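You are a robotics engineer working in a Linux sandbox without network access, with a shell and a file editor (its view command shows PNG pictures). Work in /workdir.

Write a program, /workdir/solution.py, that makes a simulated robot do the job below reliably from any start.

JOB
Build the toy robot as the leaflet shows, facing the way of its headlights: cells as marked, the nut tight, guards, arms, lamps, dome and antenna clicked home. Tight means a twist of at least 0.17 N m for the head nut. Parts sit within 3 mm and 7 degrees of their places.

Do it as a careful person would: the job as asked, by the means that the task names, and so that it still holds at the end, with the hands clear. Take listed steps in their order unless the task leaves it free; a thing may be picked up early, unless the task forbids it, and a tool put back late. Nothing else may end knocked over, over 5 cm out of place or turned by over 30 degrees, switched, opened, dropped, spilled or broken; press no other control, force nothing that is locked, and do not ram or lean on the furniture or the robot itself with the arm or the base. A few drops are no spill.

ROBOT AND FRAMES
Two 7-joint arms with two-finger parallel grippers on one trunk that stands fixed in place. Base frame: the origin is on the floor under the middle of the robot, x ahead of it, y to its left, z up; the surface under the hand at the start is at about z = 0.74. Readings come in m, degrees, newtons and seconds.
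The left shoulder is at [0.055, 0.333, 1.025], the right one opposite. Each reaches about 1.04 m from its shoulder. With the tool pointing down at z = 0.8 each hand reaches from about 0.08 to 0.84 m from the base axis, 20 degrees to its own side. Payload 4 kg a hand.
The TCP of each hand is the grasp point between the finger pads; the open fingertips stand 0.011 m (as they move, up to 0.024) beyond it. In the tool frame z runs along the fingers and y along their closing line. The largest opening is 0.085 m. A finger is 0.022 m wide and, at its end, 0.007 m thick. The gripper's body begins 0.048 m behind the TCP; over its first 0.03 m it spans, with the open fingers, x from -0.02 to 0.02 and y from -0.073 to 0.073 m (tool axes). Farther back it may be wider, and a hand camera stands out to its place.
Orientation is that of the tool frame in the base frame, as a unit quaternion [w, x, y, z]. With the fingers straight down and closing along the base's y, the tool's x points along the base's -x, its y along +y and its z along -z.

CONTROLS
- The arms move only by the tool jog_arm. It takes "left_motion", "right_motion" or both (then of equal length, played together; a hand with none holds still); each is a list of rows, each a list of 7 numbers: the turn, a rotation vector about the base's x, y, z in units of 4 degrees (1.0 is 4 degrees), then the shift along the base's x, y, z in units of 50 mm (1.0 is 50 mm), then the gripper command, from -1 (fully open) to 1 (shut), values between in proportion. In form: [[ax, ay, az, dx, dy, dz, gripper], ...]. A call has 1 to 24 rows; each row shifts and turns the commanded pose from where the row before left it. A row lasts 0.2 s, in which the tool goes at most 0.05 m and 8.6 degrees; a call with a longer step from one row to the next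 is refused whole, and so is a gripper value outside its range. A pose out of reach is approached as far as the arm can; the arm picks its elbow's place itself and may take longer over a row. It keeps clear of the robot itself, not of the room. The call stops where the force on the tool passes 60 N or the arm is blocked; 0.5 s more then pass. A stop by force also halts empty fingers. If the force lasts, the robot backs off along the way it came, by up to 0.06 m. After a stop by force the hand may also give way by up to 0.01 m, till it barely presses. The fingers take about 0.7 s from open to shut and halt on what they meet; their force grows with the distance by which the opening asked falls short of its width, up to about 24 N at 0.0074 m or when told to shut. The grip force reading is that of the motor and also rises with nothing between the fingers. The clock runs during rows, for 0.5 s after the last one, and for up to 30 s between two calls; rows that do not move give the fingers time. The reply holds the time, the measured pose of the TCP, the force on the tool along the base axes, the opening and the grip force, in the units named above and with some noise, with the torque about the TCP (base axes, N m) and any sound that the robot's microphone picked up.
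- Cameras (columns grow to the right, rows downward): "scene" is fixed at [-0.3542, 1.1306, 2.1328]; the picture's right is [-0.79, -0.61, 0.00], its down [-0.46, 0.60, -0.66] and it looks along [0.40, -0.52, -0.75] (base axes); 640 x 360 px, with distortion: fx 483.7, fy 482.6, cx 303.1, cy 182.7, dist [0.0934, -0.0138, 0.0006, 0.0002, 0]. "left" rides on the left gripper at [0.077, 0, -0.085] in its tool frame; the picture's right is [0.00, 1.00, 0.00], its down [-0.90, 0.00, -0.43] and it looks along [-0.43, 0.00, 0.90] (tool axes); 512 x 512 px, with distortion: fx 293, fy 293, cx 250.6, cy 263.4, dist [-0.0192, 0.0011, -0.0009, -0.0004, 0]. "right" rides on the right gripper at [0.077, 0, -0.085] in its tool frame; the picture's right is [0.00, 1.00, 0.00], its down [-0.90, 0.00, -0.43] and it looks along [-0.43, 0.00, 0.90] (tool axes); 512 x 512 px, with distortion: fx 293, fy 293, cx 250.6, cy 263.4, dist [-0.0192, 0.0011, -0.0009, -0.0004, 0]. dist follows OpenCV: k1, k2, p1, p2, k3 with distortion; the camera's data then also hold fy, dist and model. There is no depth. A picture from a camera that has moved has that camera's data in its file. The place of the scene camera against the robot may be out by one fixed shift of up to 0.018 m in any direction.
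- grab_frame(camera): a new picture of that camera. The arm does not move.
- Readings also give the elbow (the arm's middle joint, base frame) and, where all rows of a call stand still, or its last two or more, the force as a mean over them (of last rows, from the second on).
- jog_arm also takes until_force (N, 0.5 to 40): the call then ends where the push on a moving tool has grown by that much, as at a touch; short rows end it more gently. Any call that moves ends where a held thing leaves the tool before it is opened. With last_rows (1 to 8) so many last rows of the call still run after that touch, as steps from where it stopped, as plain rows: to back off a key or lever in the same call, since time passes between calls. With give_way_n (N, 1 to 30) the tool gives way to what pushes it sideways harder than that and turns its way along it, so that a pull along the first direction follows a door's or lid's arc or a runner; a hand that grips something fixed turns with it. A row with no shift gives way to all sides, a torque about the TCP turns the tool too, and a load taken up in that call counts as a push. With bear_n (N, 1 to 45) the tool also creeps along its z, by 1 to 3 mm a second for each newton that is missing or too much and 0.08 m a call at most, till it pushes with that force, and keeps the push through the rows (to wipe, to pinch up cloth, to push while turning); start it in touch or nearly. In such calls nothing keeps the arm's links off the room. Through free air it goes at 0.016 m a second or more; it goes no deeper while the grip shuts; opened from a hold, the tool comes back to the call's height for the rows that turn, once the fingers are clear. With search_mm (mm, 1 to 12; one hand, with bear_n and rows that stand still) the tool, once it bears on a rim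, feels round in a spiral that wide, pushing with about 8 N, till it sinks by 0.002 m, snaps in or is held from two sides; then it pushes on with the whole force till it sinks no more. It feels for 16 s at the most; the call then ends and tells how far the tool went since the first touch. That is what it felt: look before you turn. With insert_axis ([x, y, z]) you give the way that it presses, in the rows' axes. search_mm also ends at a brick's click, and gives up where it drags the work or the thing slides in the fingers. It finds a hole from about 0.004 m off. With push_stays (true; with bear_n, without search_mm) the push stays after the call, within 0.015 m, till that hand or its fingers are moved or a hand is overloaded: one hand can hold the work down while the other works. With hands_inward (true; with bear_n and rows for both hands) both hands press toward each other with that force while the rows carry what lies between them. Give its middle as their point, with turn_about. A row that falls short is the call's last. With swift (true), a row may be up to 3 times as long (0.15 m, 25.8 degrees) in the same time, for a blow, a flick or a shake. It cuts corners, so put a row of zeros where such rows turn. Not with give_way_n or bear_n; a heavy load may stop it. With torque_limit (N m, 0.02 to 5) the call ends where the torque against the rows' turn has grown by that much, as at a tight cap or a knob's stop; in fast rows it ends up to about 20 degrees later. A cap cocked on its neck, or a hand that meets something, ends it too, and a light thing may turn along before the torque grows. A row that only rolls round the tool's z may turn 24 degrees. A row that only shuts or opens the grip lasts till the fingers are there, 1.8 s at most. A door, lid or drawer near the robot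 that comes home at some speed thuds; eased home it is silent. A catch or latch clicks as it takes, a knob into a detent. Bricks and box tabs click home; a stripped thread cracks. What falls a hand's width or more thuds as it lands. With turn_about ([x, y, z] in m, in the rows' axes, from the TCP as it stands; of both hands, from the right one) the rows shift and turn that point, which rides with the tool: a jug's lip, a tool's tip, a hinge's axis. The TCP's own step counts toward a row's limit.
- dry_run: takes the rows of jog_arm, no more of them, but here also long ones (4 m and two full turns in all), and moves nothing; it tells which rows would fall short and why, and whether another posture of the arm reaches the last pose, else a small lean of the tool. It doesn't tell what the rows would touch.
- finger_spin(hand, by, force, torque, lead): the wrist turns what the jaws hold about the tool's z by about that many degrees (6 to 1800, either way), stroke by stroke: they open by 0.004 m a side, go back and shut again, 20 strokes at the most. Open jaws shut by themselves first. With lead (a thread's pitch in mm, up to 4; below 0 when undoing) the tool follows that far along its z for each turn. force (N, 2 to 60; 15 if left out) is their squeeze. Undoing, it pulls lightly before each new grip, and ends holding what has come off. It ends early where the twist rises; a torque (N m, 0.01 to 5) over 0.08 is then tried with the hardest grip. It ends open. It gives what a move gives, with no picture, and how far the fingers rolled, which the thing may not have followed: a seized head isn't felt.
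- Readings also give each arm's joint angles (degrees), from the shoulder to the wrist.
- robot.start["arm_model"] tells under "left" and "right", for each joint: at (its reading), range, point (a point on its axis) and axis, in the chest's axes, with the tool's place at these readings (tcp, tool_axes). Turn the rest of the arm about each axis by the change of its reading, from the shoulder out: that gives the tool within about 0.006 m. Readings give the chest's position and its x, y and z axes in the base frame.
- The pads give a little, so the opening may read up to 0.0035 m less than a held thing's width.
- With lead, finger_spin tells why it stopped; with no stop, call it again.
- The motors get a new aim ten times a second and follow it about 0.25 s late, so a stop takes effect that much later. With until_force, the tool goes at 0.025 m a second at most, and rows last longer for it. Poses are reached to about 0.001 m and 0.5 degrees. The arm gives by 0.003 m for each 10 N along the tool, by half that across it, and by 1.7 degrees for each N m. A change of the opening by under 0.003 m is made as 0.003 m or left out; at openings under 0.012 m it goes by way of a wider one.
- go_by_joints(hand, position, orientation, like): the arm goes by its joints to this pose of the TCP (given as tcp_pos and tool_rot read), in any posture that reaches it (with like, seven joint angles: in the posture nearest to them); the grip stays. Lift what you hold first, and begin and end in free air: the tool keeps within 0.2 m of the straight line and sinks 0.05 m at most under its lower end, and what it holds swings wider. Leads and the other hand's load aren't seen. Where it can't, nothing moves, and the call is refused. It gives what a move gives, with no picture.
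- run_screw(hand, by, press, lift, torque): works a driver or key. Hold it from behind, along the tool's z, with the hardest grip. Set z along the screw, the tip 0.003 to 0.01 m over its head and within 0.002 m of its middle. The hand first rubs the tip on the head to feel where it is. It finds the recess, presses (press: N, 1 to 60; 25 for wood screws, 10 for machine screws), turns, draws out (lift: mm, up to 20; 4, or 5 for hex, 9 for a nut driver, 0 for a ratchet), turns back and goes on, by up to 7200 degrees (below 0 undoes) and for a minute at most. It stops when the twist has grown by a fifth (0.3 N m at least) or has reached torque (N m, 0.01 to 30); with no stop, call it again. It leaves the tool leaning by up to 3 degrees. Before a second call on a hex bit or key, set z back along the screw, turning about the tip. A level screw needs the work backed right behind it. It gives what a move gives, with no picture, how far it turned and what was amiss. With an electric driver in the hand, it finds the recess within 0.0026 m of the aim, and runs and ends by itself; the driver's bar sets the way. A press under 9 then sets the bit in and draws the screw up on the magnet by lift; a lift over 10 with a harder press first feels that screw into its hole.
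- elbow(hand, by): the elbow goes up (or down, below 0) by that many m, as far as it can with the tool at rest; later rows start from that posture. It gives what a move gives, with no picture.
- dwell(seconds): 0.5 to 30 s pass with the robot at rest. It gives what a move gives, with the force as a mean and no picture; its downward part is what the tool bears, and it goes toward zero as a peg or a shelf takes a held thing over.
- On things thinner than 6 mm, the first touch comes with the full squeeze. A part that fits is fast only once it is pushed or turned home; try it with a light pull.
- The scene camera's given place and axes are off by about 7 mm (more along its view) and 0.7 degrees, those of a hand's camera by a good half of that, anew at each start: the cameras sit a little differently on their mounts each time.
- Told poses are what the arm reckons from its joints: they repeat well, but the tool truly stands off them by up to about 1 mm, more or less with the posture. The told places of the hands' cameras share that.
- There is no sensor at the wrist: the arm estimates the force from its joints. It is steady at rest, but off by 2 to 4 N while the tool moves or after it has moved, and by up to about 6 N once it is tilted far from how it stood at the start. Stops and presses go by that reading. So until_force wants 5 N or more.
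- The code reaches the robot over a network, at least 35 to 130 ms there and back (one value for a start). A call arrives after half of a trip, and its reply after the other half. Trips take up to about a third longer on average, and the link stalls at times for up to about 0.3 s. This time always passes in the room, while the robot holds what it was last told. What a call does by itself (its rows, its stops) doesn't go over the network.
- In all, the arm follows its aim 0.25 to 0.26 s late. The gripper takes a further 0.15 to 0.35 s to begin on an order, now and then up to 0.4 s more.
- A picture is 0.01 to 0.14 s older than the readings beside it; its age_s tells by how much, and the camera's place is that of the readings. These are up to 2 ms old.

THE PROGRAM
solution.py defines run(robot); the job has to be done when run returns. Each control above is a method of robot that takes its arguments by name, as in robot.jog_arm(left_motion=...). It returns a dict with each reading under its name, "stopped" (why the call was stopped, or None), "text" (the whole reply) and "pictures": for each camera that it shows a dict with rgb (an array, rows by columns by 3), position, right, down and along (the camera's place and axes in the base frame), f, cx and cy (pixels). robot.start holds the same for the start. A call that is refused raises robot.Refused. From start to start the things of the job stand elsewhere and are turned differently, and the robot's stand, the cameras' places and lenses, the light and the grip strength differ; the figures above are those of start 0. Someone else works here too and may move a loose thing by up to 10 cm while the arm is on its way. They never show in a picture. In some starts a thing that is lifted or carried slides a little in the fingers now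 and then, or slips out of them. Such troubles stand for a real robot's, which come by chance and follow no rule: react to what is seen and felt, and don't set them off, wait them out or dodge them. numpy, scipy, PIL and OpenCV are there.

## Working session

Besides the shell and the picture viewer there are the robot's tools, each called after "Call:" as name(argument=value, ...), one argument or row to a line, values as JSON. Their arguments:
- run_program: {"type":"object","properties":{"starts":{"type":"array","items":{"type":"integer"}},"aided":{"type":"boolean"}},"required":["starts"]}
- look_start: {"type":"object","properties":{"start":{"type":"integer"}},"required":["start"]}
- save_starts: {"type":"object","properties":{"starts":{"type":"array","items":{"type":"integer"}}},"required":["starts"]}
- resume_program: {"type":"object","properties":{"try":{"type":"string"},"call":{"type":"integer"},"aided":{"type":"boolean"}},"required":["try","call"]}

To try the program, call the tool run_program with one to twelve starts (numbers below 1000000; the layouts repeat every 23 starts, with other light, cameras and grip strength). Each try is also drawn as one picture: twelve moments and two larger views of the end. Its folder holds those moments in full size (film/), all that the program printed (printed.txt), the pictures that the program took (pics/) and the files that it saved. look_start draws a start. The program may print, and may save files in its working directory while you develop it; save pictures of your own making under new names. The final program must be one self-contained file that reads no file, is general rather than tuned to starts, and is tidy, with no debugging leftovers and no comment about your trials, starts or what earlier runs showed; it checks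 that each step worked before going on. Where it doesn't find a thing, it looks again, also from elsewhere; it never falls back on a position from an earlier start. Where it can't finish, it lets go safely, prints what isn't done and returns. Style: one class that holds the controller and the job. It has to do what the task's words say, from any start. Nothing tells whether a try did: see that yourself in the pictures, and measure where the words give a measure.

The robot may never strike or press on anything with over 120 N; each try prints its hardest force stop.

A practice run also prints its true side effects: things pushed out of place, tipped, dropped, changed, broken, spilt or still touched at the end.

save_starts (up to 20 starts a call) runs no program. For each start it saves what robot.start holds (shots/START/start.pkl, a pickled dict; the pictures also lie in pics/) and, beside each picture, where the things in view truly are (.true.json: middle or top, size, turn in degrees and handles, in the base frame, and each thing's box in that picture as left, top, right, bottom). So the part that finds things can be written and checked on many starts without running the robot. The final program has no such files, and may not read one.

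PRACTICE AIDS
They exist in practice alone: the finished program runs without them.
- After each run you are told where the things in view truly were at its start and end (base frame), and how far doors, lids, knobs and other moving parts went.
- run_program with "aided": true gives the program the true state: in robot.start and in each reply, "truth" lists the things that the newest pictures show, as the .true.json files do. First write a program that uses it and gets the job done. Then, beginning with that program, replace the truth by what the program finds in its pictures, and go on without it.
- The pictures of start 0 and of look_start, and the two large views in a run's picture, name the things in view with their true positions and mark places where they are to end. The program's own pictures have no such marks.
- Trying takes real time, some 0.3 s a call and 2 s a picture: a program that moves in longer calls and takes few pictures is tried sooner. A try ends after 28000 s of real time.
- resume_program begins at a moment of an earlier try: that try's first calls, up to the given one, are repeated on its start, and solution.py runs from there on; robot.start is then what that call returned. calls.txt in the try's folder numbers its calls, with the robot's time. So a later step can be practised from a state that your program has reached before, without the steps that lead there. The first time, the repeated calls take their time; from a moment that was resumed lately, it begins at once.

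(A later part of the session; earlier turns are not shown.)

View /workdir/view/a.png

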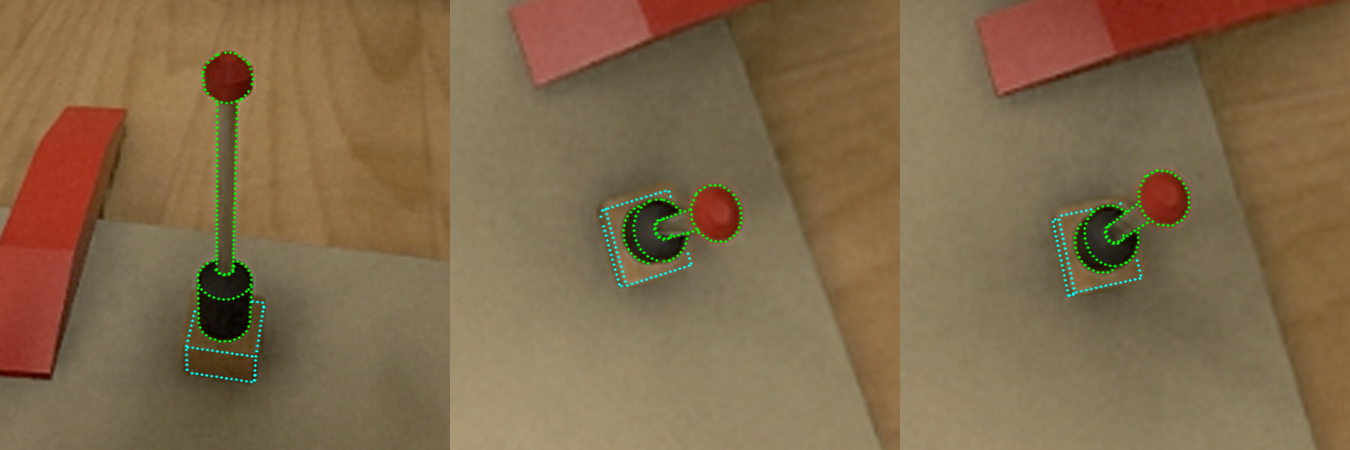

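```bash
cd /workdir; ls; ls dev src; wc -l src/*; cat src/a_head.py src/b_kin.py
```

```text
dev
pics
runs
shots
solution.py
src
start0
view
dev:
S.py
V.py
X.py
__pycache__
ba.py
build.py
c1.py
cal1.pkl
colour.tpl
crops.py
dims.py
dims0.py
dims1.pkl
geo.py
gmm.py
ikfit.py
lab.pkl
lab.py
lib.py
montage.py
orth2.py
ortho.py
plotc.py
shapes.tpl
tab.py
tpl.py

src:
a_head.py
b_kin.py
c_mesh.py
d_shapes.py
e_render.py
f_colour.py
g_fit.py
   90 src/a_head.py
   90 src/b_kin.py
  109 src/c_mesh.py
  177 src/d_shapes.py
  106 src/e_render.py
   82 src/f_colour.py
  126 src/g_fit.py
  780 total
"""Builds the toy robot of the leaflet with two arms and their hand cameras."""
import itertools
from types import SimpleNamespace as Record

import cv2
import numpy as np
from scipy import linalg, ndimage
from scipy.spatial.transform import Rotation

MM = 0.001
UP = np.array([0.0, 0.0, 1.0])
HANDS = ("left", "right")
TABLE_TOP, MAT_TOP = 0.740, 0.748


# ---------------------------------------------------------------- rigid poses (4 x 4, metres)

def unit(v):
    v = np.asarray(v, float)
    return v / np.maximum(np.linalg.norm(v, axis=-1, keepdims=True), 1e-12)


def turn(axis, degrees):
    """Pose(s) turned about the coordinate axis 0, 1 or 2."""
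    a = np.radians(degrees)
    T = np.tile(np.eye(4), np.shape(a) + (1, 1))
    i, j = (axis + 1) % 3, (axis + 2) % 3
    T[..., i, i] = T[..., j, j] = np.cos(a)
    T[..., j, i], T[..., i, j] = np.sin(a), -np.sin(a)
    return T


def shift(x, y=None, z=None):
    T = np.eye(4)
    T[:3, 3] = x if y is None else (x, y, z)
    return T


def pose(position, rotation):
    T = shift(position)
    T[:3, :3] = rotation[:3, :3]
    return T


def inverse(T):
    return np.linalg.inv(T)


def moved(T, points):
    return np.asarray(points) @ np.swapaxes(T[..., :3, :3], -1, -2) + (T[:3, 3] if T.ndim == 2 else T[:, None, :3, 3])


def twist(step):
    """The pose of a shift and a rotation vector."""
    return pose(step[:3], Rotation.from_rotvec(step[3:]).as_matrix())


def nudged(T, step):
    """T shifted, and turned about its own origin, along the world's axes."""
    return pose(T[:3, 3] + step[:3], Rotation.from_rotvec(step[3:]).as_matrix() @ T[:3, :3])


def offset(A, B):
    """The step for which nudged(B, step) is A."""
    return np.r_[A[:3, 3] - B[:3, 3], Rotation.from_matrix(A[:3, :3] @ B[:3, :3].T).as_rotvec()]


def apart(A, B):
    """Distance and angle in degrees between two poses."""
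    step = offset(A, B)
    return np.linalg.norm(step[:3]), np.degrees(np.linalg.norm(step[3:]))


def angle(a, b):
    return np.degrees(np.arccos(np.clip(np.sum(unit(a) * unit(b), axis=-1), -1, 1)))


def aligning(a, b):
    """The least turn that takes direction a to direction b."""
    return pose(np.zeros(3), Rotation.align_vectors([unit(b)], [unit(a)])[0].as_matrix())


def heading(T):
    return np.degrees(np.arctan2(T[1, 0], T[0, 0]))


def downward(yaw, lean=0.0):
    """The tool pointing down with its camera looking towards yaw; it leans that way too."""
    return turn(2, yaw) @ turn(1, 180.0 - lean)


# ---------------------------------------------------------------- the arms' kinematics

SIDE = {"left": 1.0, "right": -1.0}
JOINT_LOW = np.array([-175.0, -126.0, -175.0, 2.0, -175.0, -117.0, -175.0])
JOINT_HIGH = np.array([175.0, 126.0, 175.0, 145.0, 175.0, 117.0, 175.0])
UPPER_ARM, FOREARM, WRIST_TO_TCP = 0.4208, 0.3143, 0.3095
MOUNT = pose([0.0769, 0, -0.0847], Rotation.from_euler("zy", [90, -25.5], degrees=True).as_matrix())
ELBOW_OUT = {"left": 0.62, "right": 0.41}


def shoulder(hand):
    return np.array([0.06, 0.33 * SIDE[hand], 1.025])


def joint_signs(hand):
    s = SIDE[hand]
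    return np.array([-s, 1, s, 1, s, 1, s])


def forward(hand, joints):
    """Tool poses, elbows and wrists for rows of joint angles."""
    s = SIDE[hand]
    a = np.atleast_2d(joints) * joint_signs(hand)
    T = shift(shoulder(hand)) @ turn(2, a[:, 0]) @ turn(1, a[:, 1]) @ shift(0, 0.0117 * s, 0) @ turn(2, a[:, 2])
    T = T @ shift(0, 0, UPPER_ARM) @ turn(1, a[:, 3])
    elbow = T[:, :3, 3]
    T = T @ shift(0, -0.0129 * s, FOREARM) @ turn(2, a[:, 4]) @ turn(1, a[:, 5])
    return T @ shift(0, 0, WRIST_TO_TCP) @ turn(2, a[:, 6] + 180), elbow, T[:, :3, 3]


def postures(hand, tools):
    """The joint angles that reach the poses with the elbow up; NaN where there are none."""
    tools = np.reshape(tools, (-1, 4, 4))
    wrist = tools[:, :3, 3] - WRIST_TO_TCP * tools[:, :3, 2]
    aim = wrist - shoulder(hand)
    for _ in range(3):
        reach = np.linalg.norm(aim, axis=1, keepdims=True)
        along = aim / reach
        cosine = (UPPER_ARM ** 2 + reach ** 2 - FOREARM ** 2) / (2 * UPPER_ARM * reach)
        near = np.clip(cosine, -0.9999, 0.9999)
        upper = near * along + np.sqrt(1 - near ** 2) * np.cross(along, unit(np.cross(UP, along)))
        a = np.zeros((len(tools), 7))
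        a[:, 0] = np.degrees(np.arctan2(along[:, 1], along[:, 0]))
        a[:, 1] = np.degrees(np.arctan2(np.sum(upper[:, :2] * unit(along[:, :2]), axis=1), upper[:, 2]))
        a[:, 3] = angle(upper, aim - UPPER_ARM * upper)
        aim = aim + wrist - forward(hand, a * joint_signs(hand))[2]
    R = np.swapaxes(turn(2, a[:, 0]) @ turn(1, a[:, 1] + a[:, 3]), 1, 2) @ tools
    a[:, 4] = np.degrees(np.arctan2(R[:, 1, 2], R[:, 0, 2]))
    a[:, 5] = np.degrees(np.arccos(np.clip(R[:, 2, 2], -1, 1)))
    a[:, 6] = np.degrees(np.arctan2(-R[:, 2, 1], R[:, 2, 0]))
    a[np.abs(cosine[:, 0]) > 0.9999] = np.nan
    return a * joint_signs(hand)


def strain(hand, joints):
    """How awkward postures are; infinite where the arm may not go."""
    joints = np.atleast_2d(joints)
    _, elbow, wrist = forward(hand, np.nan_to_num(joints))
    room = np.minimum(joints - JOINT_LOW, JOINT_HIGH - joints) - (0, 0, 0, 3, 0, 0, 0)
    allowed = (room.min(1) > 2) & (elbow[:, 1] * SIDE[hand] < ELBOW_OUT[hand]) & (elbow[:, 2] > 1.12) & (wrist[:, 0] > 0.17)
    return np.where(allowed, np.sum(np.maximum(1 - room / (30, 30, 30, 20, 30, 18, 40), 0) ** 2, axis=1), np.inf)


def reach_cost(hand, tools):
    """The strain of reaching each pose with the elbow up."""
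    return strain(hand, postures(hand, tools))


def follow(hand, joints, tools):
    """The postures of an arm that follows the poses with the least motion of its joints."""
    track, probe = [], np.r_[np.zeros((1, 7)), 0.01 * np.eye(7)]
    for goal in list(tools) + [tools[-1]]:
        T = forward(hand, joints + probe)[0]
        spin = T[1:, :3, :3] @ T[0, :3, :3].T
        slopes = np.c_[T[1:, :3, 3] - T[0, :3, 3], spin[:, 2, 1], spin[:, 0, 2], spin[:, 1, 0]].T / 0.01
        joints = joints + slopes.T @ np.linalg.solve(slopes @ slopes.T + 1e-9 * np.eye(6), offset(goal, T[0]))
        track.append(joints)
    track = np.array(track[:-2] + track[-1:])
    track[np.linalg.norm(forward(hand, track)[0][:, :3, 3] - np.array(tools)[:, :3, 3], axis=1) > 0.02] = np.nan
    return track


def between(A, B, stride, rounds=0):
    """Poses from A to B, at most a row apart; the tool rolls the given whole turns more."""
    tip = Rotation.from_matrix(aligning(A[:3, 2], B[:3, 2])[:3, :3]).as_rotvec()
    roll = heading(inverse(A) @ twist(np.r_[0, 0, 0, -tip]) @ B) + 360 * rounds
    way = B[:3, 3] - A[:3, 3]
    count = int(np.ceil(max(np.linalg.norm(way) / stride, np.hypot(roll, np.degrees(np.linalg.norm(tip))) / 8, 1e-6)))
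    return [nudged(A @ turn(2, roll * s), np.r_[way, tip] * s) for s in np.arange(1, count + 1) / count]
```

```bash
cd /workdir; cat src/c_mesh.py src/d_shapes.py; cat dev/tpl.py
```

```text
# ---------------------------------------------------------------- shapes (drawn in mm)

MATERIALS = ("other", "mat", "wood", "blue", "navy", "red", "green", "orange", "gold", "grey",
             "black", "cream", "steel", "hand")
MATERIAL = {name: i for i, name in enumerate(MATERIALS)}


def circle(radius, count=24):
    a = np.linspace(0, 2 * np.pi, count, endpoint=False)
    return radius * (1 + 3.3 / count ** 2) * np.c_[np.cos(a), np.sin(a)]


def oblong(half_x, half_y, radius=0.0, count=5):
    """A rectangle, with rounded corners if a radius is given."""
    points = []
    for k, (sx, sy) in enumerate(((1, 1), (-1, 1), (-1, -1), (1, -1))):
        for a in np.radians(90 * k + np.linspace(0, 90, count if radius else 1)):
            points.append((sx * (half_x - radius) + radius * np.cos(a), sy * (half_y - radius) + radius * np.sin(a)))
    return np.array(points)


def resampled(outline, angles):
    """Where rays from the origin cross a convex outline."""
    side = np.roll(outline, -1, axis=0) - outline
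    normal = np.c_[side[:, 1], -side[:, 0]]
    rays = np.c_[np.cos(angles), np.sin(angles)]
    return rays / np.max(rays @ (normal / np.sum(normal * outline, axis=1, keepdims=True)).T, axis=1, keepdims=True)


def skin(loops, material, capped=True):
    """A surface over a sequence of loops with equally many points."""
    rows, count = len(loops), len(loops[0])
    points = np.concatenate(loops)
    a = np.arange((rows - 1) * count)
    b = a - a % count + (a + 1) % count
    faces = [np.c_[a, b, b + count], np.c_[a, b + count, a + count]]
    if capped:
        fan = np.arange(1, count - 1)
        faces += [np.c_[0 * fan, fan + 1, fan], np.c_[0 * fan, fan, fan + 1] + (rows - 1) * count]
    else:
        faces = [f % ((rows - 1) * count) for f in faces]
    return [(points, np.concatenate(faces), MATERIAL[material])]


def stack(material, *levels, hollow=False):
    """A solid through (outline, height) levels; a hollow one closes on its first level."""
    outlines = [o for o, _ in levels]
    if len({len(o) for o in outlines}) > 1:
        angles = np.concatenate([np.arctan2(o[:, 1], o[:, 0]) for o in outlines])
        angles = np.unique(np.round(angles % (2 * np.pi), 6))
        outlines = [resampled(o, angles) for o in outlines]
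    loops = [np.c_[o, np.full(len(o), z)] for o, (_, z) in zip(outlines, levels)]
    return skin(loops + loops[:hollow], material, capped=not hollow)


def prism(material, outline, bottom, top):
    return stack(material, (outline, bottom), (outline, top))


def block(material, xs, ys, zs):
    return prism(material, oblong(np.ptp(xs) / 2, np.ptp(ys) / 2) + (np.mean(xs), np.mean(ys)), *zs)


def turned(material, *profile, hollow=False, count=24):
    """A solid of revolution through (radius, height) points."""
    return stack(material, *[(circle(r, count), z) for r, z in profile], hollow=hollow)


def cap(radius, bottom, height, steps=5):
    """The profile of half an ellipsoid."""
    return [(radius * np.cos(a), bottom + height * np.sin(a)) for a in np.linspace(0, 1.5, steps + 1)]


def placed(T, pieces):
    return [(moved(T, points), faces, material) for points, faces, material in pieces]


def mirrored(pieces):
    """The pieces and their mirror images across the x-z plane."""
    return pieces + [(points * (1, -1, 1), faces[:, ::-1], material) for points, faces, material in pieces]


def mesh(pieces, spacing=2.5):
    """Triangles, edges and surface points of the pieces, in metres."""
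    starts = np.cumsum([0] + [len(p[0]) for p in pieces])
    points = np.concatenate([p[0] for p in pieces]) * MM
    faces = np.concatenate([p[1] + s for p, s in zip(pieces, starts)])
    materials = np.concatenate([np.full(len(p[1]), p[2]) for p in pieces])
    a, b, c = points[faces].transpose(1, 0, 2)
    normals = unit(np.cross(b - a, c - a) / MM ** 2)
    ends = np.sort(np.stack([faces, np.roll(faces, -1, axis=1)], axis=2).reshape(-1, 2), axis=1)
    order = np.lexsort(ends.T)
    edges, beside = ends[order[::2]], (order // 3).reshape(-1, 2)
    bend = angle(normals[beside[:, 0]], normals[beside[:, 1]])
    rng = np.random.default_rng(0)
    area = np.linalg.norm(np.cross(b - a, c - a), axis=1) / 2
    which = rng.choice(len(faces), int(6 * area.sum() / (spacing * MM) ** 2), p=area / area.sum())
    inner = np.einsum("nk,nkj->nj", rng.dirichlet((1, 1, 1), len(which)), points[faces[which]])
    rims = points[edges[bend > 40]]
    rims = (rims[:, :1] + np.linspace(0, 1, 24)[:, None] * (rims[:, 1:] - rims[:, :1])).reshape(-1, 3)
    cloud = np.concatenate([rims, inner])
    cloud = cloud[np.unique(np.round(cloud / (spacing * MM)), axis=0, return_index=True)[1]]
    corners = points[np.unique(faces)]
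    centre = (corners.min(0) + corners.max(0)) / 2
    return Record(points=points, faces=faces, materials=materials, normals=normals, cloud=cloud,
                  edges=edges[bend > 1], beside=beside[bend > 1], sharp=bend[bend > 1] > 33,
                  corners=corners, centre=centre, radius=np.linalg.norm(corners - centre, axis=1).max())


PANEL_SLOT, ANTENNA_BLOCK, MAT_HALF = (-105, 160), (-70, -385), (140, 430)


# Each part is drawn as it sits on the finished robot: x to the front, z up, its foot at z = 0.

def base_pieces():
    deck, bay_y = 40, 23
    bay = oblong(25.75, 13.4)
    hull = oblong(55, 45, 6)
    half = np.concatenate([hull[:10], [(-55, 0), (55, 0)]]) - (0, bay_y)
    side = placed(shift(0, bay_y, 0), stack("grey", (half, 8), (half, deck), (bay, deck), (bay, 28)))
    side += block("grey", (-30, 30), (45, 68), (36, deck))
    rib = (15, 3.9)
    side += placed(shift(0, 57, 0), stack("grey", (oblong(*rib), deck), (oblong(*rib), 46.4),
                                             (oblong(rib[0] - 1, rib[1] - 1), 46.4 + 1.5)))
    track = oblong(64, 18, 17.99, 7) + (0, 18)
    side += placed(turn(0, 90), prism("black", track, -67.8, -46.4))
    for x in (-45, -15, 15, 45):
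        side += placed(shift(x, 67.8, 18) @ turn(0, -90), turned("gold", (13, 0), (13, 0.4), count=16))
    side += placed(shift(55, 26, 25) @ turn(1, 90), turned("cream", *cap(8, 0, 5.3, 3), count=16))
    marks = []
    for s in (1, -1):
        bar = prism("black", oblong(1.95, 8), deck, deck + 0.1)
        cross = prism("red", oblong(1.95, 8), deck, deck + 0.1) + prism("red", oblong(8, 1.95), deck, deck + 0.1)
        marks += placed(shift(41 * s, bay_y * s, 0), bar) + placed(shift(41 * s, -bay_y * s, 0), cross)
    square = oblong(5, 5)
    mast = stack("steel", (square, deck), (square, 206.5), (0.75 * square, 208))
    return mirrored(side) + marks + mast + turned("steel", (3, 208), (3, 218), count=12)


def guard_pieces():
    outline = np.array([(-60, 0), (60, 0), (60, 2.8), (25, 13), (-25, 13), (-60, 2.8)])
    return placed(turn(0, 90), prism("red", outline, -11.5, 11.5))


def cell_pieces():
    """The cell lies along x, its plus end ahead."""
    r = 12.8
    pieces = turned("navy", (r, -25), (r, 9.7)) + turned("cream", (r, 9.7), (r, 23.2))
    pieces += turned("steel", (3.3, 23.2), (3.3, 25), count=12)
    return placed(shift(0, 0, 13) @ turn(1, 90), pieces)


def cover_pieces():
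    hole, wall, inside = oblong(5.4, 5.4), oblong(33, 43, 5), oblong(31, 41, 3)
    boss = circle(19.8)
    return stack("blue", (hole, 19), (inside, 19), (inside, 0), (wall, 0), (wall, 21), (boss, 21),
                 (boss, 34), (hole, 34), hollow=True)


def waist_pieces():
    r, hole = 22.75, 7.5
    return turned("black", (hole, 0), (r, 0), (r, 18), (hole, 18), hollow=True, count=32)


def torso_pieces():
    hole, wall = oblong(5.4, 5.4), oblong(23, 39, 5)
    top, shelf = 68, 44
    side = block("blue", (-11.8, 11.8), (39, 63), (36, shelf))
    peg = oblong(4.5, 4.5)
    side += placed(shift(0, 52, 0), stack("grey", (peg, shelf), (peg, 56.2), (0.75 * peg, 56.2 + 2)))
    side += prism("gold", np.array([(17.8, 28), (-4.8, 28 + 7), (-4.8, 28 - 7)]), top, top + 0.1)
    front = [(26.7, 30), 23.2, (8, 50)]
    back = [(18.7, 22), 15, (8, 50)]
    for s, (wall_y, lip_y, zs) in ((1, front), (-1, back)):
        side += block("blue", (s * 23, s * 30.8), wall_y, zs)
        side += block("blue", (s * 28, s * 30.8), (lip_y, wall_y[0]), zs)
        side += block("blue", (s * 23, s * 30.8), (0, wall_y[0]), (zs[0], zs[0] + 3))
    return stack("blue", (hole, 0), (wall, 0), (wall, top), (hole, top), hollow=True) + mirrored(side)


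def panel_pieces():
    face = placed(shift(2, 0, 0), block("black", (0, 0.1), (-18.5, 18.5), (32.5, 46)))
    for y, material in ((-12.8, "red"), (0, "gold"), (12.8, "green")):
        face += placed(shift(2, y, 23.6) @ turn(1, 90), turned(material, (4.8, 0), (4.8, 0.1), count=14))
    return block("cream", (-2, 2), (-26, 26), (0, 54)) + face


def backpack_pieces():
    """The origin is under the antenna's socket; the flange is ahead."""
    top, hole = 50, circle(3.2, 12)
    wall = oblong(10, 18, 4) + (0, 0)
    pieces = stack("gold", (wall, 0), (wall, top), (hole, top), (hole, 38))
    pieces += block("gold", (0 + 10, 15), (-13.5, 13.5), (0, top))
    return pieces + block("gold", (15, 19), (-18, 18), (0, top))


def neck_pieces():
    r, hole = 16.7, 7.5
    return turned("gold", (hole, 0), (r, 0), (r, 12), (hole, 12), hollow=True, count=32)


def head_pieces():
    hole, wall = oblong(5.4, 5.4), oblong(23, 27, 5)
    top, rim, ear = 38, 44, 23.5
    pieces = stack("grey", (hole, 0), (wall, 0), (wall, top), (hole, top), hollow=True)
    pieces += turned("grey", (14.5, top), (17.1, top), (17.1, rim), (14.5, rim), hollow=True)
    side = block("grey", (-8.8, 8.8), (27, 45), (14, ear))
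    side += placed(shift(0, 37, 0), turned("steel", (2.3, ear), (2.3, 32), count=12))
    side += block("gold", (23, 23 + 0.2), (4, 18), (20, 30))
    return pieces + mirrored(side) + block("black", (23, 23 + 0.1), (-22, 22), (5, 34))


def nut_pieces():
    r, hole, step = 12.15, 3.2, 4
    return turned("gold", (hole, 0), (8.7, 0), (8.7, step), (r, step), (r, 18), (hole, 18), hollow=True)


def arm_pieces():
    """The origin is under the shoulder's socket."""
    hole, cube, peg = oblong(4.3, 4.3), oblong(11, 11, 2), oblong(3.5, 3.5)
    pieces = stack("grey", (hole, 14), (hole, 0), (cube, 0), (cube, 21.2))
    pieces += placed(shift(0, 0, 10.4) @ turn(1, 90), turned("black", (8.4, 11), (8.4, 54), count=16))
    pieces += block("grey", (54, 74), (-8.8, 8.8), (0, 10))
    return pieces + placed(shift(65, 0, 0), stack("grey", (peg, 10), (peg, 21.2), (0.7 * peg, 21.2 + 2)))


def claw_pieces():
    """The origin is under its square hole."""
    hole, wall, top = oblong(3.8, 3.8), oblong(9, 9) + (0, 0), 12
    section = np.array([(8.9, 0, 0), (8.9, 0, top), (16, 0, top), (16, 0, 0)])
    ring = skin([moved(shift(22, 0, 0) @ turn(2, a), section) for a in np.linspace(29, 360 - 29, 21)], "red")
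    return stack("red", (hole, 0), (wall, 0), (wall, top), (hole, top), hollow=True) + ring


def antenna_pieces():
    pieces = turned("steel", (2.8, 1), (2.8, 12), count=12)
    pieces += turned("black", (6.8, 12), (6.8, 28), (3, 33), count=16)
    ball = [(5.2 * np.sin(a), 87 - 5.2 * np.cos(a)) for a in np.linspace(0.3, 3.0, 7)]
    return pieces + turned("steel", (2, 33), (2, 87 - 4), count=12) + turned("red", *ball, count=12)


def dome_pieces():
    return turned("orange", (18.5, 22), (18.5, 0), (20.8, 0), *cap(20.8, 21, 13), count=32)


def lamp_pieces(colour):
    return turned(colour, (3, 9), (3, 0), (7.35, 0), *cap(7.35, 12, 7.3, 4), count=16)


def leaflet_pieces():
    """The card leans back from its foot, which runs along y."""
    return placed(turn(1, 25), block("cream", (0, 2), (-220, 220), (0, 300)))


def stand_pieces():
    """What is fixed on the mat: the panel's slot, the antenna's block and the cells' cradles."""
    slot = stack("wood", *[(o + PANEL_SLOT, z) for o, z in ((oblong(7.5, 32), 0), (oblong(7.5, 32), 14),
                                                             (oblong(2.7, 27), 14), (oblong(2.7, 27), 0.1))])
    cradles = [block("wood", (x - 1.5, x + 1.5), (y - 10, y + 10), (0, 4))[0] for x in (-113, -88) for y in (273, 368)]
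    return slot + cradles + prism("wood", oblong(9, 9) + ANTENNA_BLOCK, 0, 11)


def finger_pieces(opening):
    """The hand in its tool frame; only the faces of the pads are drawn exactly."""
    gap, tip = opening / MM / 2 - 0.3, finger_tip(opening) / MM
    face = oblong(11, 18.75, 2.5, 3) + (0, tip - 18.75)
    pad = placed(turn(0, 90), prism("black", face, -gap - 0.2, -gap) + prism("hand", face, -gap - 6.9, -gap - 0.2))
    back = block("hand", (-9, 9), (gap + 5, gap + 14), (tip - 40, tip - 5))
    links = skin([np.c_[oblong(21, w) + (0, y), np.full(4, z)] for w, y, z in
                  ((30, 46, -90), (18, gap + 17, tip - 48), (11, gap + 9, tip - 37))], "hand")
    return mirrored(pad + back + links) + block("hand", (-20, 20), (-40, 40), (-90, -46))


def finger_tip(opening):
    """How far the finger tips stand beyond the TCP."""
    return -0.0329 + np.sqrt(0.05715 ** 2 - (opening / 2 - 0.005) ** 2)


SHAPES = {name: mesh(pieces) for name, pieces in {
    "base": base_pieces(), "guard": guard_pieces(), "cell": cell_pieces(), "cover": cover_pieces(),
    "waist ring": waist_pieces(), "torso": torso_pieces(), "panel": panel_pieces(),
    "backpack": backpack_pieces(), "neck ring": neck_pieces(), "head": head_pieces(), "nut": nut_pieces(),
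    "arm": arm_pieces(), "claw": claw_pieces(), "antenna": antenna_pieces(), "dome": dome_pieces(),
    "red lamp": lamp_pieces("red"), "green lamp": lamp_pieces("green")}.items()}

import re,json,os
PAT=re.compile(r'<([a-z_0-9]+)(?: (-?[0-9.]+))?>')
def text(): return open('/workdir/dev/shapes.tpl').read()
def defaults(): return {m[1]:float(m[2]) for m in PAT.finditer(text()) if m[2]}
def fill(P,fmt='%g'): return PAT.sub(lambda m:fmt%P[m[1]],text())
def setvals(**kw):
    t=PAT.sub(lambda m:'<%s %g>'%(m[1],kw[m[1]]) if m[2] and m[1] in kw else m[0],text())
    open('/workdir/dev/shapes.tpl','w').write(t); write()
def write(): open('/workdir/src/d_shapes.py','w').write(fill(defaults()))
if __name__=='__main__': write()
```

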